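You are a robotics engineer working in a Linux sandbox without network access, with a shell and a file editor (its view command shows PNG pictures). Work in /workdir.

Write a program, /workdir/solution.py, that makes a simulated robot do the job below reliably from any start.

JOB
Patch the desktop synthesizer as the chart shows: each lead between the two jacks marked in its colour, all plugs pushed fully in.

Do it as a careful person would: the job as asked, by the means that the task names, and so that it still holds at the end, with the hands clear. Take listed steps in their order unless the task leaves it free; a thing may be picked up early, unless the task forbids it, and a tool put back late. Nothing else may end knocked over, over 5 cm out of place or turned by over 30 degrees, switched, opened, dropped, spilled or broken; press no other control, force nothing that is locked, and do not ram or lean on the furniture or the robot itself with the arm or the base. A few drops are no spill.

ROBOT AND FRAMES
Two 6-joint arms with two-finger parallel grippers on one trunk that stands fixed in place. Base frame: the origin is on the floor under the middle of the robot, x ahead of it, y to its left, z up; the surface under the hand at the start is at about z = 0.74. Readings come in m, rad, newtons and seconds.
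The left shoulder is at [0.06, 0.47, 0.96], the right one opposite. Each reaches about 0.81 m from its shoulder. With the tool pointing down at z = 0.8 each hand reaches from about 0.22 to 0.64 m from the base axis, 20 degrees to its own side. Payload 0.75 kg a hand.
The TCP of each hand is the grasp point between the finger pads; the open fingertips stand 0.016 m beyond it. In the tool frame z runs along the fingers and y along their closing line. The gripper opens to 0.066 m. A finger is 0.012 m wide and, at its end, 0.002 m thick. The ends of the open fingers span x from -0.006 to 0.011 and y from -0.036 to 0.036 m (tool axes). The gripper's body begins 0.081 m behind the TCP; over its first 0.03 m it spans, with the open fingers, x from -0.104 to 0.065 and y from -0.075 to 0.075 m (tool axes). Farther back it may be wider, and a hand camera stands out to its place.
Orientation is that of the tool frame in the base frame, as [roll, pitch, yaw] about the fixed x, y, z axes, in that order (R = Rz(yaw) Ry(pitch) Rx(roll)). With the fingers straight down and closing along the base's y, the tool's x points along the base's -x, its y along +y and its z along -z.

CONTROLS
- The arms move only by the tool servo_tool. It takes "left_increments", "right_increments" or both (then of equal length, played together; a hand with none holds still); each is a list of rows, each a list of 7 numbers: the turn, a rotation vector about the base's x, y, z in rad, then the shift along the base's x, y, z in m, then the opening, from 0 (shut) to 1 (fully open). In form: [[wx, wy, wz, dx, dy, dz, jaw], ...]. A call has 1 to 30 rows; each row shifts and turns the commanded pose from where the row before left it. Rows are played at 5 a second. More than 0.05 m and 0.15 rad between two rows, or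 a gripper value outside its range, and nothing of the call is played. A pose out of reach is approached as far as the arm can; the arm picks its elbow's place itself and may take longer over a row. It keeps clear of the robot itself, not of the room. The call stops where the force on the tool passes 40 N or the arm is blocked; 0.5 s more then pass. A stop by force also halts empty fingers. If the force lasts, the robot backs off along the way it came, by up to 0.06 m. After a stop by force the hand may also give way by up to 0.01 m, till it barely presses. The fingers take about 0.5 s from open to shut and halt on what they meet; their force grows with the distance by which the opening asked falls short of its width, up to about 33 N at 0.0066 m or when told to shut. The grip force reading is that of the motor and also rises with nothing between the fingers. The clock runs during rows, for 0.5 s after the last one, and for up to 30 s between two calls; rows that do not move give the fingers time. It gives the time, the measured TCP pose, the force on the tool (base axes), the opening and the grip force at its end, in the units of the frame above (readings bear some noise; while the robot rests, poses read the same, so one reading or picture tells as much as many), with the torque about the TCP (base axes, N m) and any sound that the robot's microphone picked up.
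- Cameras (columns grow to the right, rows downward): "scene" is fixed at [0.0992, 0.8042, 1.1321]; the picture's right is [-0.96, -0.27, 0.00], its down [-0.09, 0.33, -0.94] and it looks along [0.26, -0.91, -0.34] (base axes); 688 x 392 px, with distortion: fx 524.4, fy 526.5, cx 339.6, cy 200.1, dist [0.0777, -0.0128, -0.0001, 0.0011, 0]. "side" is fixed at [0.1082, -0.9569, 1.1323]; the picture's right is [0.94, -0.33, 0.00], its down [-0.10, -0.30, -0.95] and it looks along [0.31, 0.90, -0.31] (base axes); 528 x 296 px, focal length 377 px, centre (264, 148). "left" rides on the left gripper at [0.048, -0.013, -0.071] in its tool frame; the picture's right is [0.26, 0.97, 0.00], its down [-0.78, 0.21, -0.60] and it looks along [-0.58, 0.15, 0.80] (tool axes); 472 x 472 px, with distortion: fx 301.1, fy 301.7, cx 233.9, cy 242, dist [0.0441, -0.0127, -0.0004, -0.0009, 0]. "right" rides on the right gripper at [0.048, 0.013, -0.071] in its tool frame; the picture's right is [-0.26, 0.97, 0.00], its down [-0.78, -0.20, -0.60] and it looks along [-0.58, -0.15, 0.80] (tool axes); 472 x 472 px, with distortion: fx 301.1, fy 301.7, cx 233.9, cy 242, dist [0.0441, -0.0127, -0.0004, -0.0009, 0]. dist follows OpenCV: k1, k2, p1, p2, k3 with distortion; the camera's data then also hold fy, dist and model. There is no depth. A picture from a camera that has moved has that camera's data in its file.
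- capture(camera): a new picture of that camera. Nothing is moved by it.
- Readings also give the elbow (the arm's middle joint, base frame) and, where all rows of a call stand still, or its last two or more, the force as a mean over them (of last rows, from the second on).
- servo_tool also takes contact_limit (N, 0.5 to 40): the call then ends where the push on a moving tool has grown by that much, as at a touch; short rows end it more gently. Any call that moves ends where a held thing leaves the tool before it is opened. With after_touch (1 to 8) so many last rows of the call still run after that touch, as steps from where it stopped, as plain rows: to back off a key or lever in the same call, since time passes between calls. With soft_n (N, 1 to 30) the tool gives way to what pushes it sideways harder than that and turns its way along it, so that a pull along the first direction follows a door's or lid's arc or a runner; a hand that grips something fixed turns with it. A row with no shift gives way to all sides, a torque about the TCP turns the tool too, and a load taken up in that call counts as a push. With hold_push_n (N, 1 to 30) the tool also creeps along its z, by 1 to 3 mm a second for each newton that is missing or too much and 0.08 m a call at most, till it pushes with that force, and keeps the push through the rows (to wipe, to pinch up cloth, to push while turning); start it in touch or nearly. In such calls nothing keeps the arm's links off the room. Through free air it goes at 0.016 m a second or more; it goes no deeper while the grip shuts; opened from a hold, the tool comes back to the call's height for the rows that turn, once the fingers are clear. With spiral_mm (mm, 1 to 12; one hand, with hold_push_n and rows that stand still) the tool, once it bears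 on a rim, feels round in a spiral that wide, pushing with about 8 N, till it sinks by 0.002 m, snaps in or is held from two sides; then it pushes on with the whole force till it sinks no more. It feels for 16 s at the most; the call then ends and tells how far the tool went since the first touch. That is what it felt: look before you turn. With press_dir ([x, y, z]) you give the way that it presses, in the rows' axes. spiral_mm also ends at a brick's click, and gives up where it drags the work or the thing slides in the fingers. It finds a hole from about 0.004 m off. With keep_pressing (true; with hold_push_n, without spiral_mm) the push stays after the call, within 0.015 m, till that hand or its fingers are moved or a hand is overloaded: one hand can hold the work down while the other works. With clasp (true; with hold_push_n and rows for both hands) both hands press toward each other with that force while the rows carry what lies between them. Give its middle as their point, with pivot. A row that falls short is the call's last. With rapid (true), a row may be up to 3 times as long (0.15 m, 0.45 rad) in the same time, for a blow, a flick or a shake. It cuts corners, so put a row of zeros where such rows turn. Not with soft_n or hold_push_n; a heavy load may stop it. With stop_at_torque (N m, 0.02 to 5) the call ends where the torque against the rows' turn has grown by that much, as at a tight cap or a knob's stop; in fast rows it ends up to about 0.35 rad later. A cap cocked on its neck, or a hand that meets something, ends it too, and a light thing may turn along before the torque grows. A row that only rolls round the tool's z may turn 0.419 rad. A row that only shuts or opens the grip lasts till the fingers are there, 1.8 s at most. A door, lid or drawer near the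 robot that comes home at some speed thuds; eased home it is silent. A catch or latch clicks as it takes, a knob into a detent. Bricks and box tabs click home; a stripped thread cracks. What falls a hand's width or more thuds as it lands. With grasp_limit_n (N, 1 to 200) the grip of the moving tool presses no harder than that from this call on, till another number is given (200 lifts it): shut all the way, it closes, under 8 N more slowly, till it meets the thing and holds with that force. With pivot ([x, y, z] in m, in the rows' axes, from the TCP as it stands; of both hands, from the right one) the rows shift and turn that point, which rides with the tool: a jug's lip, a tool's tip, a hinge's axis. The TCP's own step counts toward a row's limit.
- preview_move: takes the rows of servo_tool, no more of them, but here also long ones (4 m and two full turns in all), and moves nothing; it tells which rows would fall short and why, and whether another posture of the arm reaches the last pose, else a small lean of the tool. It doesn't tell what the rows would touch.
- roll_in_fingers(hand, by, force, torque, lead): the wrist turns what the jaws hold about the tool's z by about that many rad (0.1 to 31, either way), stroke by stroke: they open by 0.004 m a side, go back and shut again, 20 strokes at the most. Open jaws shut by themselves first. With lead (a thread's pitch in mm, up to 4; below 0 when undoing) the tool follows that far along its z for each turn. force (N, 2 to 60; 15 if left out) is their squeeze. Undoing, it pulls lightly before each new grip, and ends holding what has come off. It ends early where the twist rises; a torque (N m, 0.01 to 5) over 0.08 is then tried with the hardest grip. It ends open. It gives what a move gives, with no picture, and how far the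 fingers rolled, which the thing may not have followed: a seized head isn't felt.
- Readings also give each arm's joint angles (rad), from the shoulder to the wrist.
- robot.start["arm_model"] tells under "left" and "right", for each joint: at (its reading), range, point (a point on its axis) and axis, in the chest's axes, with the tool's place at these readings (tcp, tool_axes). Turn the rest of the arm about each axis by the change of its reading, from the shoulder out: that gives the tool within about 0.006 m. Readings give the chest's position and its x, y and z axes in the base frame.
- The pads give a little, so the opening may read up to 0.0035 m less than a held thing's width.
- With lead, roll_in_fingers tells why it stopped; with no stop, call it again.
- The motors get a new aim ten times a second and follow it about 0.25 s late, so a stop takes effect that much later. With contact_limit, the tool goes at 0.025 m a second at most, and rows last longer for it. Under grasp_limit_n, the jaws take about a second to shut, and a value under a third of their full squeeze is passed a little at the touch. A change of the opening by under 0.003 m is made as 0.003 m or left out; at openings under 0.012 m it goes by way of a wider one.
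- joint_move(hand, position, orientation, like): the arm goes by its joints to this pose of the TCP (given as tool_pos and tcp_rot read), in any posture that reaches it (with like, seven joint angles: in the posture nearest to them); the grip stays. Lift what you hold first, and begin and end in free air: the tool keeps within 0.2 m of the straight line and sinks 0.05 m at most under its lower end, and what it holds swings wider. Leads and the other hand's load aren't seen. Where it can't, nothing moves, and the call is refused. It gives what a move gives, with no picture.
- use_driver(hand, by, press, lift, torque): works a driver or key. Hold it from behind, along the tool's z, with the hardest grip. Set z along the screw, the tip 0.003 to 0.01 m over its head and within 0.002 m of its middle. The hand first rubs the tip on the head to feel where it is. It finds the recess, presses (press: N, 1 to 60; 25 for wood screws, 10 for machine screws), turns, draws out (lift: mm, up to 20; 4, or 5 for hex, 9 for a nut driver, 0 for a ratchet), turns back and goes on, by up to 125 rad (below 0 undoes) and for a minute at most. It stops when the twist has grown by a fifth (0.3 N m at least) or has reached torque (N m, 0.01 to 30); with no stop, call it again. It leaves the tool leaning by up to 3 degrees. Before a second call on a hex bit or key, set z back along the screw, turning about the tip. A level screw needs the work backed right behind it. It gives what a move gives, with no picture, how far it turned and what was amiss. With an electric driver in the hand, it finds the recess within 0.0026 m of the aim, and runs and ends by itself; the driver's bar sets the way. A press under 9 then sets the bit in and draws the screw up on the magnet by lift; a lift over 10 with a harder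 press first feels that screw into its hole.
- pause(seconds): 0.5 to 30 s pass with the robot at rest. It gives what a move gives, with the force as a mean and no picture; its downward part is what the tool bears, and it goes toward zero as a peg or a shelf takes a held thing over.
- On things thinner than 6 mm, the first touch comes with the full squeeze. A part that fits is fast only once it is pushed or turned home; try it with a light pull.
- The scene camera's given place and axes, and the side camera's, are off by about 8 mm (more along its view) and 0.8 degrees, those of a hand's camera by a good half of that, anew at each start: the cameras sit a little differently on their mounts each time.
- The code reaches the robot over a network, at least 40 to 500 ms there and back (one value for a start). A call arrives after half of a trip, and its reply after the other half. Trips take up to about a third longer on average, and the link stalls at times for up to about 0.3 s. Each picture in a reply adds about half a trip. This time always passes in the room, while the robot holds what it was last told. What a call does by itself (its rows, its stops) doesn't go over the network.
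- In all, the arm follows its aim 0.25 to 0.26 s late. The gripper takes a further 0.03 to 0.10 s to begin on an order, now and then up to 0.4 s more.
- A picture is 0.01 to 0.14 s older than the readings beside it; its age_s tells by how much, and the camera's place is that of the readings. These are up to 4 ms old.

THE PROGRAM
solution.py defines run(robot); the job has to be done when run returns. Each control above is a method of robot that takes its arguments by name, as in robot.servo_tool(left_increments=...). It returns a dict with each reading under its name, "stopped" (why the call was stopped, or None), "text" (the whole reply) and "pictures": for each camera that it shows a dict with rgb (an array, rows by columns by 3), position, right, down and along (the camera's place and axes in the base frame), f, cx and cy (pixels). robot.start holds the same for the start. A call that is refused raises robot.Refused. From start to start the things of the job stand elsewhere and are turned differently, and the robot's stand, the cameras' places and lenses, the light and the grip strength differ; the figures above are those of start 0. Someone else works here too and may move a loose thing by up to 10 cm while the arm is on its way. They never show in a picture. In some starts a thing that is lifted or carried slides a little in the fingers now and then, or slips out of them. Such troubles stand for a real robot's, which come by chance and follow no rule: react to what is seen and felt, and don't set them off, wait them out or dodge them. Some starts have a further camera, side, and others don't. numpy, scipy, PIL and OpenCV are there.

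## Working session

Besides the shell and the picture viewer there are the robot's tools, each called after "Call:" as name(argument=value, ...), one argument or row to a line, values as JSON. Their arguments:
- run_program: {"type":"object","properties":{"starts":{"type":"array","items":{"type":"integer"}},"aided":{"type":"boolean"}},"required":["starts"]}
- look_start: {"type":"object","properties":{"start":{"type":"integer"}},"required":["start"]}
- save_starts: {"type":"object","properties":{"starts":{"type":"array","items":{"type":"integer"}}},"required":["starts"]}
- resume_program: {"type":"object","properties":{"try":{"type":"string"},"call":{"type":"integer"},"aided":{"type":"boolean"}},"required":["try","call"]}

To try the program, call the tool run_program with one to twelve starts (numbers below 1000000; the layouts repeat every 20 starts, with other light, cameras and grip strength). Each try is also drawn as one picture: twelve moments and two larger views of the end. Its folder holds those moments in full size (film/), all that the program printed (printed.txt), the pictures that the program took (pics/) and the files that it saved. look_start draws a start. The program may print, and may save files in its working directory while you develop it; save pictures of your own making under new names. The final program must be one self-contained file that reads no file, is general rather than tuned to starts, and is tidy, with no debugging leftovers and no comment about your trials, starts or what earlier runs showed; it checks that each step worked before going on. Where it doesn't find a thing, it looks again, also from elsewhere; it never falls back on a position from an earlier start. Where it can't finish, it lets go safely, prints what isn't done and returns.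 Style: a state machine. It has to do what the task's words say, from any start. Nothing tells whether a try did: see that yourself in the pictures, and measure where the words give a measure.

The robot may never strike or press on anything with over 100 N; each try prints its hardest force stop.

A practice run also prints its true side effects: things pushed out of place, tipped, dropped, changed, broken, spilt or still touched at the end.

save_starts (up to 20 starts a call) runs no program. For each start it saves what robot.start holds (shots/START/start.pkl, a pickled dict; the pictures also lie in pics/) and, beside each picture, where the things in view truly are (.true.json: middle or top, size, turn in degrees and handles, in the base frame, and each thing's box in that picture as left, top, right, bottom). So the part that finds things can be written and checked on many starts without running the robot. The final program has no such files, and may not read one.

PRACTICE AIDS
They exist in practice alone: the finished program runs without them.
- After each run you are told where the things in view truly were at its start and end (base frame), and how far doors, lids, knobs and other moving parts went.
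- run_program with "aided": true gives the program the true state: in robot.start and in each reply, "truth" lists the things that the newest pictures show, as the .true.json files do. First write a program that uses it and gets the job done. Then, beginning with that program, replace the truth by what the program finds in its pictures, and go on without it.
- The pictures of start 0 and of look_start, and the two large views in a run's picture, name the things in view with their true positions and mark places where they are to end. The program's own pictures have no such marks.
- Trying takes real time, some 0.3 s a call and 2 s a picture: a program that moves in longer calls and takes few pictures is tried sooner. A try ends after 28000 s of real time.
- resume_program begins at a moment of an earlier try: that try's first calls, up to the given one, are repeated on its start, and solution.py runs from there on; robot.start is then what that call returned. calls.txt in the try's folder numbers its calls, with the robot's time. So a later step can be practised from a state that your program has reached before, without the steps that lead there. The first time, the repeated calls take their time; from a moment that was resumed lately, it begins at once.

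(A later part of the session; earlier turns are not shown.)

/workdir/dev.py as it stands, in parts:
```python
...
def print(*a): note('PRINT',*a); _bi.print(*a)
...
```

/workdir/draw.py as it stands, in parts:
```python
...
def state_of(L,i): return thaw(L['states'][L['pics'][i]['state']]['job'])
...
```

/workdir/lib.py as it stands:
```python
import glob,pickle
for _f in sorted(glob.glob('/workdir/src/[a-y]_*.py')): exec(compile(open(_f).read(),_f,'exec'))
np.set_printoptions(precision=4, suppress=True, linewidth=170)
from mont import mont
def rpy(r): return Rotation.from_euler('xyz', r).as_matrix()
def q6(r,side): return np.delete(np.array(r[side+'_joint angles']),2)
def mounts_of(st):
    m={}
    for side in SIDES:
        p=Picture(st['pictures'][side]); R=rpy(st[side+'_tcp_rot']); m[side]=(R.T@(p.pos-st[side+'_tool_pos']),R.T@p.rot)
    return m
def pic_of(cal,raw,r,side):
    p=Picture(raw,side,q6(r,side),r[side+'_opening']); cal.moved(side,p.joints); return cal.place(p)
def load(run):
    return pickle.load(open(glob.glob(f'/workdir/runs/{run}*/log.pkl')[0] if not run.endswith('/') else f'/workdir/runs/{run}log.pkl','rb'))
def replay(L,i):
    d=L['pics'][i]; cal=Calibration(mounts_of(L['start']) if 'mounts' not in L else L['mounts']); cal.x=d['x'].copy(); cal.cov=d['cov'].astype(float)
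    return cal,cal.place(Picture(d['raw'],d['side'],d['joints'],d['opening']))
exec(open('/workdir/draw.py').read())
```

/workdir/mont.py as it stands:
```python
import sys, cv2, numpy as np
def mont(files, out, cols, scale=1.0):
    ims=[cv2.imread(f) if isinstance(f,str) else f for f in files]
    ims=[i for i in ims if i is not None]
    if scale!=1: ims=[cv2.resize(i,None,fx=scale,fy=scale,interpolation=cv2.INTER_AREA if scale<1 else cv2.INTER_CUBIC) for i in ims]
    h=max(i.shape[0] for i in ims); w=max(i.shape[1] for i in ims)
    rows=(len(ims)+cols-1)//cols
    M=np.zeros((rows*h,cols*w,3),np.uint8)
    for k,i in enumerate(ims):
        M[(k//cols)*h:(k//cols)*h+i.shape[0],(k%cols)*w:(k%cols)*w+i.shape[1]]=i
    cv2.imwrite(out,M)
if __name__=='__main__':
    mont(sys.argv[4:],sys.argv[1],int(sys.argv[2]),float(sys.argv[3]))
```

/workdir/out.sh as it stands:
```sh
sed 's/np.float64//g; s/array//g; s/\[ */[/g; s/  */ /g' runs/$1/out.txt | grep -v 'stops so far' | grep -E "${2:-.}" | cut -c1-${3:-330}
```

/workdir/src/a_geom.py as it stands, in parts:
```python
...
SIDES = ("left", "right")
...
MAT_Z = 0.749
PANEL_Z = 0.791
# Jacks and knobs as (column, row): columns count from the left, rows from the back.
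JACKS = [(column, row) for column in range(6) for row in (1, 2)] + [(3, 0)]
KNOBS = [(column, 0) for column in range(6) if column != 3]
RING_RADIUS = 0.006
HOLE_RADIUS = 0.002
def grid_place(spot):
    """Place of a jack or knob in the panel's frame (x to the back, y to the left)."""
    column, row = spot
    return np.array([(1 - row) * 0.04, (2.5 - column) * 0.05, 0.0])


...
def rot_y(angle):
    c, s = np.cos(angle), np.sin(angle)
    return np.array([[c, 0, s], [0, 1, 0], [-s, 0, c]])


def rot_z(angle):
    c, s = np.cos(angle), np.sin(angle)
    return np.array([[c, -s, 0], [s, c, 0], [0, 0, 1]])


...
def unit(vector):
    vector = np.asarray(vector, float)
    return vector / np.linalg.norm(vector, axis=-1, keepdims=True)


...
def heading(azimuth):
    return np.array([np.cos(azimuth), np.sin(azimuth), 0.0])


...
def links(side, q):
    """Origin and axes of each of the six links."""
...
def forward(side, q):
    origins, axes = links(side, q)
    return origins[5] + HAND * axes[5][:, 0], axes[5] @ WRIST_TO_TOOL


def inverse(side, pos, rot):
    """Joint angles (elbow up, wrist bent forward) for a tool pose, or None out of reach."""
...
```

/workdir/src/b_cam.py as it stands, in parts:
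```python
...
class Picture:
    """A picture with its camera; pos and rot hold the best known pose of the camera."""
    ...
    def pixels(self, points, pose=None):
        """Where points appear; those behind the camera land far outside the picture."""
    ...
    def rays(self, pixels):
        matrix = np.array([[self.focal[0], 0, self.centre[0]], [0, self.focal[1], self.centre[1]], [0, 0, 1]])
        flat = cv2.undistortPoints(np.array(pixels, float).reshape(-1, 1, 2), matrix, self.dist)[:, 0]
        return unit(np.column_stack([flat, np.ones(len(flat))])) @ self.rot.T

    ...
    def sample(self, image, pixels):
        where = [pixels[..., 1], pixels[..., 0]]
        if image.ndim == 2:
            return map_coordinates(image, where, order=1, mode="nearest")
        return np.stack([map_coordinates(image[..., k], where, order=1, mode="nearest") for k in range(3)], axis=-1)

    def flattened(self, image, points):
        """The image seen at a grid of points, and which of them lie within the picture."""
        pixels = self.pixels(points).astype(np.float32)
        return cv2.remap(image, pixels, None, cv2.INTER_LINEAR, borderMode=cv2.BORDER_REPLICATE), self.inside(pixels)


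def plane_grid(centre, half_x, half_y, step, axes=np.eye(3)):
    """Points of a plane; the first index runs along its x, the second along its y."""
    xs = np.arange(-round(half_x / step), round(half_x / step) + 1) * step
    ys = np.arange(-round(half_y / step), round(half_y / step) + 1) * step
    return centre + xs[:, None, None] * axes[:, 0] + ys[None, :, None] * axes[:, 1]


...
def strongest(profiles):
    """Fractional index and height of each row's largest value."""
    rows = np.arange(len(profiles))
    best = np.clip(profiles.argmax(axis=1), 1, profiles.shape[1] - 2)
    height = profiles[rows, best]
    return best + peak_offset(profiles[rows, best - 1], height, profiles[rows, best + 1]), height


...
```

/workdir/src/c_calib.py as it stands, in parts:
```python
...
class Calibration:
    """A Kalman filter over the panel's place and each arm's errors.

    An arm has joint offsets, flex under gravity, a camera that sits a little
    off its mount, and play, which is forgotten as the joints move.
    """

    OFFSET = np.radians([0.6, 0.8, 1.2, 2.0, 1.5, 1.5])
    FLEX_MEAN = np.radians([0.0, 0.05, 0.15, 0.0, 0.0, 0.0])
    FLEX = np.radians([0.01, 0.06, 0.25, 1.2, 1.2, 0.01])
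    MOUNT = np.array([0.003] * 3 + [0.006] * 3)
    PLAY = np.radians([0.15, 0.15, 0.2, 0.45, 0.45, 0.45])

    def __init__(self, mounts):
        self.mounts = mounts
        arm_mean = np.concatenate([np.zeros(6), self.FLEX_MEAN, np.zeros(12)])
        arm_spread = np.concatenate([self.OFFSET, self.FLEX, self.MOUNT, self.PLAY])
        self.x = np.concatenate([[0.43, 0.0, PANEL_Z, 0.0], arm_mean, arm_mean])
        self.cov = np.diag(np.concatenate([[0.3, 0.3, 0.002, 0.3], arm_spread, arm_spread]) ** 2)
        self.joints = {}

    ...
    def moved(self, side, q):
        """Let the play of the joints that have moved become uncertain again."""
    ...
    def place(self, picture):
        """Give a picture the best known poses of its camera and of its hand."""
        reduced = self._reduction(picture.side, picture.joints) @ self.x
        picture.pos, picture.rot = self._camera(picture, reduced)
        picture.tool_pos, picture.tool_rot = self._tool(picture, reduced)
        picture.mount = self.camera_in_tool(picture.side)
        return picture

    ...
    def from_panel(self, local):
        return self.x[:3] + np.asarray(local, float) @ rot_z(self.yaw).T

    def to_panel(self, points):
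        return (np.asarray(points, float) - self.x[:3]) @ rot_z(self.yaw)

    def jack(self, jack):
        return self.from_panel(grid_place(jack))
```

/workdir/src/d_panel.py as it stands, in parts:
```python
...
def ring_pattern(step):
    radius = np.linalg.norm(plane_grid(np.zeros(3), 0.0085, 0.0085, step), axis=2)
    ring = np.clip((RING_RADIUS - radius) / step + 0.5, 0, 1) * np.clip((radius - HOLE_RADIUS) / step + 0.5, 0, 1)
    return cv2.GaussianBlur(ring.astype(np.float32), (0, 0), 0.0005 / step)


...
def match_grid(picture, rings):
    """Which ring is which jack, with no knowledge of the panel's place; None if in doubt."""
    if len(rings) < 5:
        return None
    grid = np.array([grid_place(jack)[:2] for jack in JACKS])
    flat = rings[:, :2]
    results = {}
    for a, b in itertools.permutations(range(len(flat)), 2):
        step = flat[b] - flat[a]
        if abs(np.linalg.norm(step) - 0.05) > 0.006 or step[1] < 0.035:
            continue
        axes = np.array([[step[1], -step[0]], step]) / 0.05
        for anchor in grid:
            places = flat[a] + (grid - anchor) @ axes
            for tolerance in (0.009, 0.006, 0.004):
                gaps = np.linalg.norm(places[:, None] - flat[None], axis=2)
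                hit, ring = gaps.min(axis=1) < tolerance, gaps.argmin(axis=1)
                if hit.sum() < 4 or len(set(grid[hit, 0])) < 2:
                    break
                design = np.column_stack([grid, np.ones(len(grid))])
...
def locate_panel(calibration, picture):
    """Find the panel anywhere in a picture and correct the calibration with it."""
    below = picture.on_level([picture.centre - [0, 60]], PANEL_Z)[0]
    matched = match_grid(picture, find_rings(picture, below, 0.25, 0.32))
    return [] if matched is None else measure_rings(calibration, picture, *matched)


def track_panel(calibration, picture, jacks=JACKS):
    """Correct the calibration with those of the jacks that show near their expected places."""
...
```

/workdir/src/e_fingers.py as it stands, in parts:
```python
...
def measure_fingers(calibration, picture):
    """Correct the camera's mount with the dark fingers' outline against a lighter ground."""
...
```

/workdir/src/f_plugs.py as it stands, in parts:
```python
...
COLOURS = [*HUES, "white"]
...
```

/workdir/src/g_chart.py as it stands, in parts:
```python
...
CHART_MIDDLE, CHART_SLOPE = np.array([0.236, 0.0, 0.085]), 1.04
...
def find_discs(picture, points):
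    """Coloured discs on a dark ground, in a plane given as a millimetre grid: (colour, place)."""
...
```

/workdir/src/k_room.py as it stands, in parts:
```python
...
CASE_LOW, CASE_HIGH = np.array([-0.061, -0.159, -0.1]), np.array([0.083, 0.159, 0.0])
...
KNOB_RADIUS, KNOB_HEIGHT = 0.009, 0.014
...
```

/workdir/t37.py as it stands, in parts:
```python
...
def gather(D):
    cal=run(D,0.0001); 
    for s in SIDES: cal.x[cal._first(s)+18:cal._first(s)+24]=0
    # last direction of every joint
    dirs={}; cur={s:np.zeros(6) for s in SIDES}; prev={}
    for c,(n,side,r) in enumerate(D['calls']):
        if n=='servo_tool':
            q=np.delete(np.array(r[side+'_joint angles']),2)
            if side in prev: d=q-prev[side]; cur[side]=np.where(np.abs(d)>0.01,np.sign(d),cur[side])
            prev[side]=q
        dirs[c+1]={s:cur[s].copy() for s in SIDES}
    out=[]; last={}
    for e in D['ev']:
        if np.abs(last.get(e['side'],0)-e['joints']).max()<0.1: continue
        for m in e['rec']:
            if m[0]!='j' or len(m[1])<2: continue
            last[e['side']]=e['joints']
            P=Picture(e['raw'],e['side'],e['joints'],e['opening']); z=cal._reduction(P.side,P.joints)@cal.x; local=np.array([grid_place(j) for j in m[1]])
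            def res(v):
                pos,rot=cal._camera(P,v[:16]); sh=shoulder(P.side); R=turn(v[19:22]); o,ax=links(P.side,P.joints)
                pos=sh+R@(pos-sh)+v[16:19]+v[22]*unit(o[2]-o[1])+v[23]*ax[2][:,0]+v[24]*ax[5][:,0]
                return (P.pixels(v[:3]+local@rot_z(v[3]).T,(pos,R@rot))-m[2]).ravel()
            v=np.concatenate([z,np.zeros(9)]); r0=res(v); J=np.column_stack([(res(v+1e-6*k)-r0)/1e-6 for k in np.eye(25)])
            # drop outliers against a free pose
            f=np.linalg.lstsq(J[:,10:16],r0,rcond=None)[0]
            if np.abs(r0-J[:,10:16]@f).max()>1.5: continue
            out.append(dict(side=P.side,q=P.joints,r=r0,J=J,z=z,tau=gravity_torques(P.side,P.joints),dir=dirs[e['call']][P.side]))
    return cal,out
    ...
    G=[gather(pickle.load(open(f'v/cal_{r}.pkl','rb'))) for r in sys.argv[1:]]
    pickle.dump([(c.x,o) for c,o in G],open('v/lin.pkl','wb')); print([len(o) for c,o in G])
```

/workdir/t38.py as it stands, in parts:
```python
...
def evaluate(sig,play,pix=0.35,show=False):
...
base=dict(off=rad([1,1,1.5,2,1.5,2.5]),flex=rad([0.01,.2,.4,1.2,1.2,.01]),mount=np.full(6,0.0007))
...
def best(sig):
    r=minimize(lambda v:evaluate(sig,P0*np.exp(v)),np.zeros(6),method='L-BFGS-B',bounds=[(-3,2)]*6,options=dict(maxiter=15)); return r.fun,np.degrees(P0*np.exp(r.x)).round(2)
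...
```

```bash
cd /workdir; cat > t39.py <<'E'
import t38
from t38 import *
old=t38.feats
def feats(p):
    F=old(p); Jq=p['J'][:,4:10]; q=p['q']; F.update(s1=Jq*np.sin(q),c1=Jq*np.cos(q),quad=Jq*q*q); return F
t38.feats=feats
f=lambda v:np.full(6,v)
g={**base,'gear':f(.02)}
print('gear',best(g))
for v in (.015,.03): print('h1',v,best({**base,'s1':f(v),'c1':f(v)}))
for n,s in dict(quad=f(.004),back=f(.003),dirn=f(.001),base=np.array([.002]*3+[.004]*3),link=np.full(3,.002),mount=f(.002)).items(): print('gear+',n,best({**g,n:s}))
print('gear+h2',best({**g,'sin':f(.003),'cos':f(.003)}))
evaluate(g,rad([.04,.03,.03,.17,.06,.15]),show=True)
evaluate({**base,'s1':f(.02),'c1':f(.02)},rad([.04,.03,.03,.17,.06,.15]),show=True)
E
python3 t39.py | sed 's/np.float64//; s/  */ /g'
```

```text
gear ((225.79128452762995), array([0.04, 0.01, 0.01, 0.17, 0.05, 0.18]))
h1 0.015 ((217.9806706579117), array([0.03, 0.02, 0.02, 0.13, 0.07, 0.16]))
h1 0.03 ((220.36641141014184), array([0.02, 0.02, 0.02, 0.13, 0.07, 0.16]))
gear+ quad ((220.5280528560466), array([0.04, 0.01, 0.01, 0.13, 0.06, 0.16]))
gear+ back ((225.79595635179186), array([0.04, 0.01, 0.01, 0.17, 0.05, 0.18]))
gear+ dirn ((241.79696533723848), array([0.04, 0.01, 0.01, 0.17, 0.05, 0.18]))
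gear+ base ((177.21300439410632), array([0.02, 0.01, 0.01, 0.17, 0.06, 0.12]))
gear+ link ((182.7490764175965), array([0.02, 0.01, 0.01, 0.13, 0.04, 0.14]))
gear+ mount ((221.43262103340487), array([0.04, 0.01, 0.01, 0.15, 0.06, 0.18]))
gear+h2 ((202.91377967460906), array([0.03, 0.02, 0.01, 0.12, 0.06, 0.15]))
panel [ 0.4513 -0.039 0.7919 -0.0158]
 off[ 1.9 2.4 1.5 -0.1 0.3 3.2] flex[ 0. -0. -0. -0.3 -0.2 -0. ] mount[-0.6 0.6 -0.5 -0.4 -0.3 -0. ] gear[-1.9 -1.8 -1.6 0.2 -0.9 0. ]
 off[1.2 3.4 2.1 1. 2.3 0.3] flex[ 0. -0.2 0. 0.2 -0.7 -0. ] mount[-0.6 0.8 -1.5 -0. -1.2 -0.1] gear[-2.1 -1.5 -1.9 0.5 -1. 0.2]
panel [ 0.4543 -0.131 0.7918 -0.0136]
 off[ 2.2 2.2 0.6 -0. -0.6 1.6] flex[ 0. 0. 0.1 -0. -0.4 -0. ] mount[-0.5 1. -0.3 -0.9 -0.7 -0.1] gear[-1.8 -1.8 -1.4 0.3 -0.7 0.2]
 off[ 0.1 1.8 4.8 3.7 1.1 -3.7] flex[ 0. -0.1 -0.2 0.5 -0.5 -0. ] mount[-1.1 0.2 -1.4 0.7 -0.2 -0. ] gear[-2.3 -2.1 -2.1 0.5 -0.9 -0. ]
panel [ 0.4511 -0.0384 0.7918 -0.0142]
 off[ 0.7 0.8 -0.4 0. -0.4 3.2] flex[ 0. -0.1 0.1 -0. -0.3 -0. ] mount[-0.8 0.4 -0.8 -0.5 -0.4 -0. ] s1[-1.6 -0.3 -1. 0.4 -0.8 0.1] c1[ 1.1 1.7 1.4 -0.1 0.7 -0. ]
 off[-0.3 2.2 -0.4 1.4 1. 0.2] flex[ 0. -0.1 -0. 0.6 -0.6 -0. ] mount[-0.4 0.9 -1.1 -0.4 -0.9 -0.1] s1[-1.6 -1.8 -0.5 0.9 -0.4 0.3] c1[ 1.5 0.8 2. -0.6 1.1 -0.1]
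panel [ 0.4537 -0.1311 0.7917 -0.0139]
 off[ 0.3 0.7 -0.5 0.2 -1.2 1.6] flex[ 0. 0. 0.1 0.2 -0.5 -0. ] mount[-0.2 0.9 -0.3 -1. -0.6 -0.1] s1[-0.9 -1.6 -1. 0.6 -0.6 0.2] c1[ 1.7 1.2 1.2 -0.3 0.5 0. ]
 off[-0.3 1.1 1.8 4. 0. -3.9] flex[ 0. -0.1 -0.1 1.2 -0.6 -0. ] mount[-0.8 0.4 -1.6 0.4 -0. -0. ] s1[-2.6 -1.9 -0.4 1.2 -0.5 0.2] c1[ 0.6 0.7 2.3 -0.3 0.9 -0.1]
```

```bash
cd /workdir; python3 - <<'E'
from lib import *
for run in ('017_start2/','017_start11/'):
    L=load(run); S={}
    names=set()
    for d in L['pics']:
        for t in d['truth'] or []:
            names.add(t['name'])
            if 'plug' in t['name'] and abs(t['centre'][2]-0.801)<0.0006 and t.get('tilt',9)<3: S.setdefault((t['name'][:3],round(t['centre'][0]*50),round(t['centre'][1]*40)),[]).append(t['centre'])
            if 'patch' not in t['name']: other=t
            elif 'plug' in t['name']: pl=t
    print(names); print(other); print(pl)
    for k,v in S.items(): print(k,len(v),np.mean(v,axis=0),np.ptp(v,axis=0))
E
```

```text
{'yellow patch plug', 'white patch lead', 'orange patch plug', 'red patch plug', 'green patch lead', 'blue patch lead', 'yellow patch lead', 'green patch plug', 'red patch lead', 'orange patch lead', 'white patch plug'}Traceback (most recent call last):
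  File "<stdin>", line 11, in <module>
NameError: name 'other' is not defined. Did you mean: 'iter'?
```

```bash
cd /workdir; python3 - <<'E'
from lib import *
for run in ('017_start2/','017_start11/'):
    L=load(run); S={}
    for d in L['pics']:
        for t in d['truth'] or []:
            if 'plug' in t['name'] and abs(t['centre'][2]-0.801)<0.0006 and t.get('tilt',9)<3: S.setdefault((t['name'][:3],round(t['centre'][0]*50),round(t['centre'][1]*40)),[]).append(t['centre']); pl=t
    print(pl)
    for k,v in S.items(): print(k,len(v),np.mean(v,axis=0),np.ptp(v,axis=0))
    print([(t['name'][:3],t['centre']) for d in L['pics'][3:8:4] for t in d['truth'] if 'plug' in t['name']])
E
```

```text
{'name': 'yellow patch plug', 'centre': [0.414, 0.093, 0.801], 'size': [0.012, 0.012, 0.048], 'yaw': -75.0, 'tilt': 0, 'foot_top_z': [0.777, 0.825]}
('red', 23, 2) 265 [0.4547 0.0405 0.801 ] [0.001 0.001 0.   ]
('red', 23, 4) 253 [0.4554 0.0924 0.801 ] [0.001 0.001 0.   ]
('gre', 23, -3) 209 [ 0.4539 -0.0635  0.801 ] [0.001 0.001 0.   ]
('gre', 23, 0) 191 [ 0.4545 -0.0114  0.801 ] [0.001 0.001 0.   ]
('yel', 23, -5) 98 [ 0.4534 -0.1151  0.801 ] [0.001 0.001 0.   ]
('yel', 21, 4) 63 [0.4139 0.093  0.801 ] [0.001 0.    0.   ]
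('whi', 21, -3) 24 [ 0.412 -0.063  0.801] [0. 0. 0.]
[('gre', [0.34, 0.331, 0.755]), ('gre', [0.339, 0.296, 0.755]), ('red', [0.339, 0.261, 0.755]), ('red', [0.338, 0.226, 0.755]), ('whi', [0.338, 0.191, 0.755]), ('whi', [0.338, 0.156, 0.755]), ('yel', [0.333, -0.229, 0.755]), ('yel', [0.333, -0.264, 0.755]), ('ora', [0.332, -0.299, 0.755]), ('ora', [0.332, -0.334, 0.755]), ('gre', [0.34, 0.331, 0.755]), ('gre', [0.339, 0.296, 0.755]), ('red', [0.339, 0.261, 0.755]), ('red', [0.338, 0.226, 0.755]), ('whi', [0.338, 0.191, 0.755]), ('whi', [0.338, 0.156, 0.755]), ('yel', [0.333, -0.229, 0.755]), ('yel', [0.333, -0.264, 0.755]), ('ora', [0.332, -0.299, 0.755]), ('ora', [0.332, -0.334, 0.755])]
{'name': 'yellow patch plug', 'centre': [0.417, -0.001, 0.801], 'size': [0.012, 0.012, 0.048], 'yaw': -57.0, 'tilt': 0, 'foot_top_z': [0.777, 0.825]}
('red', 23, -2) 187 [ 0.4589 -0.0529  0.801 ] [0.001 0.001 0.   ]
('red', 23, 0) 171 [ 0.4589 -0.001   0.801 ] [0.001 0.    0.   ]
('yel', 23, -8) 157 [ 0.458  -0.2087  0.801 ] [0.    0.001 0.   ]
('yel', 21, 0) 147 [ 0.417  -0.0005  0.801 ] [0.    0.001 0.   ]
('gre', 23, -6) 116 [ 0.458  -0.1569  0.801 ] [0.    0.001 0.   ]
('gre', 23, -4) 102 [ 0.4584 -0.105   0.801 ] [0.001 0.    0.   ]
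[('gre', [0.342, 0.237, 0.755]), ('gre', [0.342, 0.202, 0.755]), ('red', [0.342, 0.167, 0.755]), ('red', [0.342, 0.132, 0.755]), ('whi', [0.341, 0.097, 0.755]), ('whi', [0.341, 0.062, 0.755]), ('yel', [0.339, -0.323, 0.755]), ('yel', [0.338, -0.358, 0.755]), ('ora', [0.338, -0.393, 0.755]), ('ora', [0.338, -0.428, 0.755]), ('gre', [0.342, 0.237, 0.755]), ('gre', [0.342, 0.202, 0.755]), ('red', [0.342, 0.167, 0.755]), ('red', [0.342, 0.132, 0.755]), ('whi', [0.341, 0.097, 0.755]), ('whi', [0.341, 0.062, 0.755]), ('yel', [0.339, -0.323, 0.755]), ('yel', [0.338, -0.358, 0.755]), ('ora', [0.338, -0.393, 0.755]), ('ora', [0.338, -0.428, 0.755])]
```

```bash
cd /workdir; sed -i 's/(1 - row) \* 0.04, (2.5 - column) \* 0.05, 0.0/(1 - row) * ROW_PITCH, (2.5 - column) * COLUMN_PITCH, 0.0/; s/^RING_RADIUS = 0.006/COLUMN_PITCH, ROW_PITCH = 0.052, 0.042\nRING_RADIUS = 0.006/' src/a_geom.py
sed -i 's/abs(np.linalg.norm(step) - 0.05) > 0.006/abs(np.linalg.norm(step) - COLUMN_PITCH) > 0.006/; s|\[step\[1\], -step\[0\]\], step\]) / 0.05|[step[1], -step[0]], step]) / COLUMN_PITCH|' src/d_panel.py
python3 - <<'E'
from t36 import *
for r in ('017_start2','017_start11'):
    D=pickle.load(open(f'v/cal_{r}.pkl','rb'))
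    for zs in (0.002,0.0001): run(D,zs)
E
python3 t37.py 017_start2 017_start11 >/dev/null; python3 t38.py | sed 's/np.float64//; s/  */ /g'
```

```text
panel [ 0.4511 -0.0385  0.7921 -0.0147] inn mm [1.5 2.9] res 0.41 touch l0.5/8 l-0.0/12 r1.9/10 r0.6/10 l0.2/14 l0.4/10 l0.4/14 l0.3/13 r1.0/16 r1.0/26 r1.4/22 l0.2/14 l0.3/13 l1.3/18 r48.4/2 r49.3/1 r48.2/2 r47.0/1
panel [ 0.4513 -0.0385  0.7915 -0.0146] inn mm [1.5 3. ] res 0.41 touch l0.7/8 l-0.4/12 r1.6/10 r0.6/10 l0.2/14 l0.5/10 l0.4/14 l0.2/13 r0.7/16 r0.6/26 r0.7/22 l-0.5/14 l-0.3/13 l0.6/18 r47.7/2 r48.7/1 r47.7/2 r46.4/1
panel [ 0.4556 -0.1324  0.7915 -0.0167] inn mm [0.8 2. ] res 0.39 touch l2.0/11 l1.1/10 r0.8/9 r1.7/4 r0.4/12 l1.5/2 l1.1/9 l1.2/7 r0.5/16 r0.7/7 r0.1/6 r0.2/10 r0.4/16 r-0.4/18 r-0.1/16 r-0.3/20 r0.1/13
panel [ 0.4556 -0.1324  0.7915 -0.0167] inn mm [0.8 2. ] res 0.39 touch l1.9/11 l0.8/10 r0.5/9 r1.8/4 r0.3/12 l1.4/2 l1.0/9 l1.0/7 r0.3/16 r0.4/7 r-0.0/6 r0.1/10 r0.3/16 r-0.4/18 r-0.2/16 r-0.4/20 r0.1/13
base 328.12027493564995 ((-169.01377618240926), array([0.03, 0.01, 0.02, 0.02, 0.03, 0.02]))
gear ((-117.11534317138944), array([0.02, 0.01, 0.02, 0.03, 0.02, 0.02]))
back ((-150.8006942666407), array([0.03, 0.01, 0.02, 0.02, 0.03, 0.02]))
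dirn ((-101.03976339013875), array([0.03, 0.01, 0.02, 0.02, 0.03, 0.02]))
base ((-227.1247792792522), array([0.02, 0.01, 0.02, 0.02, 0.02, 0.02]))
link ((-155.31157497612082), array([0.03, 0.01, 0.02, 0.02, 0.02, 0.02]))
sincos ((-96.25687488110123), array([0.02, 0.01, 0.02, 0.02, 0.03, 0.02]))
```

```bash
cd /workdir; cat > t39.py <<'E'
import t38
from t38 import *
f=lambda v:np.full(6,v)
base['mount']=np.array([.002]*3+[.003]*3)
pl=rad(f(.03))
g={**base,'base':np.array([.002]*3+[.003]*3),'link':np.full(3,.002)}
print(evaluate(g,pl,show=True))
for k in range(6):
    s=np.zeros(6); s[k]=.003; print('base',k,round(evaluate({**base,'base':s},pl),1),end='; ')
for k in range(3):
    s=np.zeros(3); s[k]=.003; print('link',k,round(evaluate({**base,'link':s},pl),1),end='; ')
print('none',evaluate(base,pl),[round(evaluate(g,pl*a,b)) for a in (0.3,1) for b in (.35,.2,.12)])
E
python3 t39.py | sed 's/np.float64//; s/  */ /g'; python3 - <<'E'
from lib import *
import json
for s in (0,2,11):
    st=pickle.load(open(f'shots/{s}/start.pkl','rb'))
    for side in SIDES:
        m=st['arm_model'][side]; q=np.delete(np.array(st[side+'_joint angles']),2)
        print(s,side,(forward(side,q)[0]-st[side+'_tool_pos']).round(4),np.array(m['point'][0]),st['chest position'])
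print(m['range'],m['slides'])
E
```

```text
panel [ 0.4508 -0.0383 0.7915 -0.013 ]
 off[ 0.2 0.1 -0. -0.1 0.1 3.3] flex[ 0. -0. -0. -0.1 0. 0. ] mount[ 1.4 0.1 0.3 -1.2 2. -0.3] base[-0.2 0.9 1.5 1. 0.6 -0.1] link[ 0.3 -0.3 0.3]
 off[-0.5 -0.2 -0.5 0.8 2.2 0.1] flex[ 0. -0. 0. 0.1 0. -0. ] mount[ 0.8 0.4 -0.2 0.2 -0.1 -0. ] base[ 0.2 -0.9 -0.2 3.2 7.9 -0.2] link[0.3 0. 0.7]
panel [ 0.4545 -0.1329 0.7915 -0.0153]
 off[ 0.5 -0.2 -0. -0. -0.6 1.8] flex[ 0. 0. 0. -0.1 -0.1 0. ] mount[ 0.8 0.3 0.3 -3.5 2.6 -0.2] base[-0.5 1.5 -0.1 2.2 -1.6 -0.3] link[0.4 0.5 0.2]
 off[-1.6 -0.6 0.9 3.7 1.1 -3.8] flex[ 0. 0. -0. -0. -0.1 0. ] mount[ 0.7 0.3 -0.1 1. -0.9 -0.3] base[ 0.5 -1.5 1. 1.7 0.5 -0.8] link[-0.4 -0.5 0.4]
-177.55309739487743
base 0 -143.2; base 1 -153.1; base 2 -142.4; base 3 -168.3; base 4 -177.4; base 5 -143.3; link 0 -141.3; link 1 -143.0; link 2 -142.3; none -143.31950373380087 [-176, -317, -346, -178, -408, -559]
0 left [-0.0003  0.0001  0.0003] [ 0.06    0.47   -0.0481] [-0.0001, -0.0002, 0.9598]
0 right [ 0.0001 -0.0003 -0.0004] [ 0.06  -0.47  -0.048] [-0.0001, -0.0002, 0.9598]
2 left [ 0.0004 -0.0001  0.0003] [ 0.06   0.47  -0.048] [0.0001, 0.0001, 0.9601]
2 right [ 0.0003 -0.     -0.0001] [ 0.06   -0.47   -0.0481] [0.0001, 0.0001, 0.9601]
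11 left [0.0006 0.0004 0.0008] [ 0.06    0.47   -0.0481] [0.0003, 0.0001, 0.96]
11 right [ 0.0004 -0.0001 -0.0001] [ 0.06  -0.47  -0.048] [0.0003, 0.0001, 0.96]
[[-3.05433, 3.05433], [-1.81514, 1.22173], [0.0, 0.0], [0.03491, 3.10669], [-3.05433, 3.05433], [-1.8326, 2.19911], [-3.05433, 3.05433]] [False, False, False, False, False, False, False]
```

```bash
cd /workdir; sed -i "s/out.append(dict(side=P.side,/out.append(dict(jacks=m[1],px=m[2],c=P.centre,side=P.side,/" t37.py; python3 t37.py 017_start2 017_start11 >/dev/null; cat > t39.py <<'E'
from lib import *
G=pickle.load(open('v/lin.pkl','rb')); rad=np.radians
f=lambda v:np.full(6,v)
def feats(p):
    J,q,t=p['J'],p['q'],p['tau']; Jq=J[:,4:10]; o,ax=links(p['side'],q)
    # tilt of the whole arm at its foot in proportion to the load
    sag=(J[:,19:22]@ax[0][:,1])[:,None]*t[1]
    return dict(off=Jq,flex=Jq*t,gear=Jq*q,back=Jq*np.tanh(t/0.05),dirn=Jq*p['dir'],base=J[:,16:22],link=J[:,22:25],mount=J[:,10:16],foc=(p['px']-p['c']).reshape(-1,1),sag=sag)
def evaluate(sig,play,pix,js=1e-9,show=False):
    tot=0
    for x,pics in G:
        names=list(sig); sizes=[len(sig[n]) for n in names]; n1=sum(sizes); N=4+2*n1+39
        s=np.concatenate([[.01,.01,.0003,.03],*[sig[n] for n in names]*2,np.full(39,js)])+1e-9
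        H=np.eye(N); b=np.zeros(N); c=0
        for p in pics:
            F=feats(p); A=np.zeros((len(p['r']),N)); A[:,:4]=p['J'][:,:4]; k=4+n1*SIDES.index(p['side']); A[:,k:k+n1]=np.hstack([F[n] for n in names])
            for i,j in enumerate(p['jacks']): k=4+2*n1+3*JACKS.index(j); A[2*i:2*i+2,k:k+3]=p['J'][2*i:2*i+2,:3]
            A*=s; z=p['z'].copy(); z[:4]=0; z[10:]=0
            y=-(p['r']-p['J'][:,:16]@z)
            Jp=p['J'][:,4:10]*play; S=Jp@Jp.T+pix**2*np.eye(len(y)); Si=np.linalg.inv(S)
            H+=A.T@Si@A; b+=A.T@Si@y; c+=y@Si@y+np.linalg.slogdet(S)[1]
        th=np.linalg.solve(H,b); tot+=0.5*(c-b@th+np.linalg.slogdet(H)[1])
        if show:
            th=th*s; print('panel',x[:4]+th[:4])
            for a in range(2):
                k=4+a*n1; print('  ',' '.join(f"{n}{(th[k+sum(sizes[:i]):k+sum(sizes[:i+1])]*(1000 if n in('link','base','mount','foc') else 57.3)).round(2)}" for i,n in enumerate(names)))
            if js>1e-6: print((th[-39:].reshape(-1,3).T*1000).round(2))
    return round(tot)
base=dict(off=rad([1,.6,.8,2.5,1.8,3]),flex=rad([0.01,.1,.1,.2,.2,.01]),mount=np.array([.002]*3+[.003]*3)); pl=rad(f(.03))
print(evaluate(base,pl,.12),evaluate(base,pl,.12,.0003,True))
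for n,s in dict(base=np.array([.002]*3+[.003]*3),foc=[.003],sag=[.001],link=[.001]*3,back=f(.001),dirn=f(.0005),gear=f(.003)).items(): print(n,evaluate({**base,n:s},pl,.12,.0003),end='; ')
print([evaluate(base,pl*a,b,.0003) for a in (.3,1,2) for b in (.06,.09)])
E
python3 t39.py | sed 's/np.float64//; s/  */ /g'
```

```text
panel [ 0.452 -0.039 0.7922 -0.0153]
 off[ 0.17 -0.09 -0.19 -0.12 0.08 3.18] flex[ 0. -0.02 0.06 0.04 0.12 0. ] mount[ 1.86 0.22 0.84 -0.66 -1.39 -0.25]
 off[-0.57 -0.19 -0.47 0.86 2.14 0.15] flex[ 0. -0. 0.03 0.23 0.09 -0. ] mount[ 0.81 0.57 0.58 0.85 -0.55 -0.11]
[[ 0.01 0.01 -0.01 0.02 -0.04 -0.04 -0. 0.01 -0.03 0.02 -0.03 0.03 0.06]
 [ 0.12 0.1 0.04 0. -0.02 -0.06 -0.05 -0.08 -0.05 -0.06 0.07 0.04 -0.05]
 [-0.35 -0.63 -0.13 -0.46 0.06 -0.22 0.25 -0.04 0.47 0.17 0.67 0.36 0.54]]
panel [ 0.4549 -0.1325 0.7915 -0.0163]
 off[ 0.46 -0.27 -0.03 -0.07 -0.61 1.69] flex[ 0. 0.01 0.04 0.11 -0.02 0. ] mount[ 1.61 0.5 0.41 -3.25 0.05 -0.19]
 off[-1.73 -0.85 0.93 3.68 1.16 -3.84] flex[ 0. 0.02 -0. -0. -0.11 0. ] mount[ 0.54 0.22 0.24 0.87 -1.37 -0.26]
[[ 0.02 -0.04 -0.02 0.01 0.01 0.01 -0.03 -0.02 0.04 0.01 -0.07 0.01 0.07]
 [ 0.11 0.12 -0.01 -0.02 0.01 -0.04 -0.02 -0.07 -0.06 -0.03 0.05 0.01 -0.04]
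 [-0.16 -0.17 -0.06 -0.14 -0.04 -0.09 0.04 0.02 0.08 0.07 0.26 0.13 0.05]]
-437 -434
base -473; foc -434; sag -433; link -448; back -428; dirn -419; gear -420; [261, 0, -444, -469, -395, -387]
```

```bash
cd /workdir; python3 - <<'E'
import re
s=open('src/c_calib.py').read()
s=s.replace("""    OFFSET = np.radians([0.6, 0.8, 1.2, 2.0, 1.5, 1.5])
    FLEX_MEAN = np.radians([0.0, 0.05, 0.15, 0.0, 0.0, 0.0])
    FLEX = np.radians([0.01, 0.06, 0.25, 1.2, 1.2, 0.01])
""","""    OFFSET = np.radians([1.0, 0.7, 0.9, 2.5, 2.0, 3.0])
    FLEX = np.radians([0.01, 0.06, 0.12, 0.3, 0.3, 0.01])
""").replace("PLAY = np.radians([0.15, 0.15, 0.2, 0.45, 0.45, 0.45])","PLAY = np.radians([0.06, 0.06, 0.08, 0.15, 0.15, 0.15])")
s=s.replace("""        arm_mean = np.concatenate([np.zeros(6), self.FLEX_MEAN, np.zeros(12)])
""","").replace("[[0.43, 0.0, PANEL_Z, 0.0], arm_mean, arm_mean]","[[0.43, 0.0, PANEL_Z, 0.0], np.zeros(2 * len(arm_spread))]").replace("[0.3, 0.3, 0.002, 0.3]","[0.3, 0.3, 0.0003, 0.3]").replace("/ 0.35\n","/ 0.25\n")
open('src/c_calib.py','w').write(s)
E
sed -i 's/^PANEL_Z = 0.791$/PANEL_Z = 0.7915/' src/a_geom.py
cat > recal.py <<'E'
# replay a run's calibration with the present source; writes v/RUN/log.pkl-like file runs/RUN/re.pkl
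from lib import *
import sys,os
for run in sys.argv[1:]:
    L=pickle.load(open(f'runs/{run}/log.pkl','rb')); cal=Calibration(L['mounts']); k=0; seen=[]
    for c,(n,kw,r) in enumerate(L['calls']):
        if n=='servo_tool':
            side=list(kw)[0].split('_')[0]; q=inverse(side,np.array(r[side+'_tool_pos']),rpy(r[side+'_tcp_rot']))
            if q is not None: cal.moved(side,q)
        while k<len(L['pics']) and L['pics'][k]['call']==c+1:
            d=L['pics'][k]; cal.moved(d['side'],d['joints']); d['x']=cal.x.copy(); d['cov']=cal.cov.astype(np.float32)
            P=cal.place(Picture(d['raw'],d['side'],d['joints'],d['opening'])); J=state_of(L,k); tag=d['tag']
            if tag=='survey' and k%4==0: seen.append(len(locate_panel(cal,P)))
            elif tag!='pick': seen.append(len(track_panel(cal,P,[j for j in JACKS if j not in J['seated']])))
            if tag=='pick' or (tag=='survey' and k%4==3): measure_fingers(cal,P)
            k+=1
    print(run,cal.x[:4],np.mean(seen),'flex',np.degrees(cal.x[10:16]).round(2),np.degrees(cal.x[34:40]).round(2))
    os.makedirs(f'runs/r{run}',exist_ok=True); pickle.dump(L,open(f'runs/r{run}/log.pkl','wb'))
E
python3 recal.py 017_start2 017_start11 017_start0
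cat > t40.py <<'E'
from lib import *
L=load('r017_start11/'); ims=[]
def flat(i,z,c,hx,hy,st=0.0004):
    cal,P=replay(L,i); track_panel(cal,P)
    pts=plane_grid(cal.from_panel([c[0],c[1],z]),hx,hy,st,rot_z(cal.yaw)); im=P.flattened(P.rgb,pts)[0][::-1,::-1,::-1]; im=np.ascontiguousarray((im/255)**.6*255).astype(np.uint8)
    f=lambda x,y:(int((hy+c[1]-y)/st),int((hx+c[0]-x)/st))
    cv2.rectangle(im,f(*CASE_HIGH[:2]),f(*CASE_LOW[:2]),(0,255,255),1)
    for k in KNOBS: cv2.circle(im,f(*grid_place(k)[:2]),int(KNOB_RADIUS/st),(0,0,255),1)
    return im,cal,P
a,cal,P=flat(4,0,(0.01,0),.1,.2); b=flat(0,0,(0.01,0),.1,.2)[0]
mont([a,b],'v/a.png',1,1)
R=[]
for i in range(9):
    cal,P=replay(L,i)
    for j in track_panel(cal,P):
        ang=np.linspace(0,6.28,36); rad=np.linspace(.004,.008,41); pts=cal.jack(j)+rad[None,:,None]*np.array([heading(t) for t in ang])[:,None]
        pr=P.sample(P.grey,P.pixels(pts)).mean(axis=0); R.append(np.interp(strongest((pr[:-4]-pr[4:])[None])[0][0]+2,np.arange(41),rad))
print(np.median(R),np.std(R))
E
python3 t40.py
```

```text
017_start2 [ 0.4515 -0.0384  0.7916 -0.0141] 2.314176245210728 flex [ 0.   -0.01  0.03  0.16  0.31  0.  ] [ 0.   -0.01  0.02  0.29  0.28 -0.  ]
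017_start11 [ 0.4555 -0.1325  0.7915 -0.0163] 2.620879120879121 flex [ 0.    0.01  0.05  0.28  0.11 -0.  ] [ 0.    0.01 -0.01  0.04  0.11  0.  ]
017_start0 [ 0.3551 -0.0697  0.7915  0.0248] 2.857142857142857 flex [ 0.    0.01  0.02 -0.09 -0.01  0.  ] [ 0.   -0.   -0.02 -0.18 -0.13  0.  ]
0.00640088413618505 6.205343187464912e-05
```

View /workdir/v/a.png

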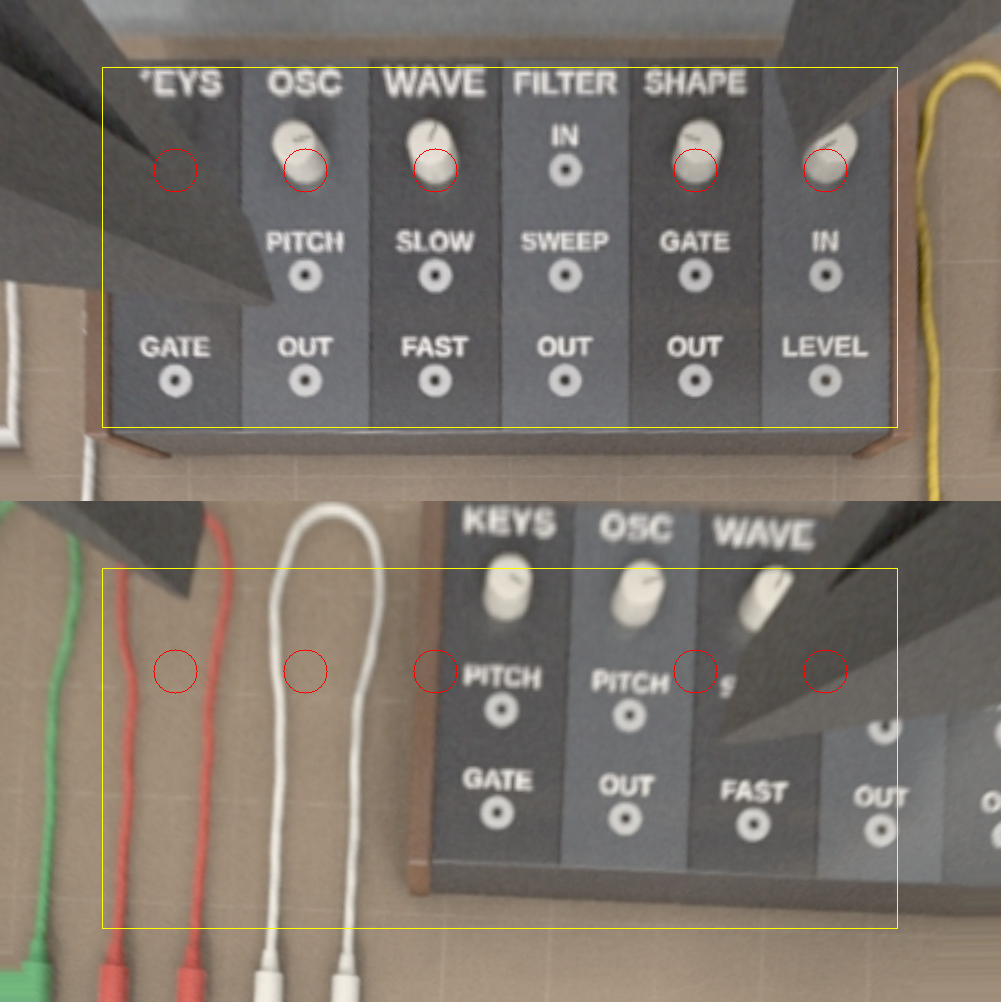

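```bash
cd /workdir; sed -i 's/^RING_RADIUS = 0.006$/RING_RADIUS = 0.0064/' src/a_geom.py; sed -i 's/^CASE_LOW, CASE_HIGH = .*/CASE_LOW, CASE_HIGH = np.array([-0.064, -0.166, -0.1]), np.array([0.086, 0.166, 0.0])/; s/^KNOB_RADIUS, KNOB_HEIGHT = .*/KNOB_RADIUS, KNOB_HEIGHT = 0.009, 0.016/' src/k_room.py; sed -i 's/plane_grid(np.zeros(3), 0.0085, 0.0085, step)/plane_grid(np.zeros(3), 0.009, 0.009, step)/' src/d_panel.py
python3 recal.py 017_start2 017_start11 017_start0
cat > t41.py <<'E'
from lib import *
for run,I in (('r017_start0/',range(8,14)),):
    L=load(run); rays={}
    for i in I:
        cal,P=replay(L,i)
        ax=rot_z(cal.yaw)@rot_y(-CHART_SLOPE); pts=plane_grid(cal.from_panel(CHART_MIDDLE),.2,.32,.001,ax)
        D=find_discs(P,pts)
        for c in COLOURS:
            d=sorted([p for k,p in D if k==c],key=lambda p:p[1])
            if len(d)==2:
                for n,p in enumerate(d):
                    w=pts[0,0]+p[0]*ax[:,0]+p[1]*ax[:,1]; rays.setdefault((c,n),[]).append((P.pos,unit(w-P.pos)))
    X=[]
    for k,v in rays.items():
        if len(v)<3: continue
        M=[np.eye(3)-np.outer(d,d) for o,d in v]; x=np.linalg.solve(sum(M),sum(m@o for m,(o,d) in zip(M,v))); X.append(cal.to_panel(x)); print(k,len(v),X[-1])
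    X=np.array(X); print(np.linalg.svd(X-X.mean(0))[2][2])
cal,P=replay(L,11); pts=plane_grid(cal.from_panel(CHART_MIDDLE),.2,.32,.001,ax)
E
python3 t41.py
```

```text
017_start2 [ 0.4513 -0.0384  0.7916 -0.014 ] 2.367816091954023 flex [ 0.   -0.01  0.03  0.17  0.31  0.  ] [ 0.   -0.01  0.03  0.32  0.29 -0.  ]
017_start11 [ 0.4555 -0.1326  0.7915 -0.0163] 2.6648351648351647 flex [ 0.    0.    0.05  0.27  0.11 -0.  ] [ 0.    0.01 -0.    0.04  0.11  0.  ]
017_start0 [ 0.355  -0.0697  0.7915  0.0252] 2.857142857142857 flex [ 0.    0.01  0.03 -0.1  -0.01  0.  ] [ 0.   -0.   -0.02 -0.17 -0.12  0.  ]
('orange', 0) 6 [ 0.2273 -0.1657  0.0445]
('orange', 1) 6 [ 0.2283 -0.1017  0.0445]
('yellow', 0) 5 [ 0.2529 -0.1015  0.0899]
('yellow', 1) 5 [0.2315 0.1552 0.0451]
('green', 0) 6 [ 0.256  -0.0377  0.0891]
('green', 1) 6 [0.2563 0.0264 0.0896]
('blue', 0) 6 [ 0.2817 -0.0379  0.1344]
('blue', 1) 6 [0.2304 0.0911 0.0446]
[ 0.8624 -0.0117 -0.5061]
```

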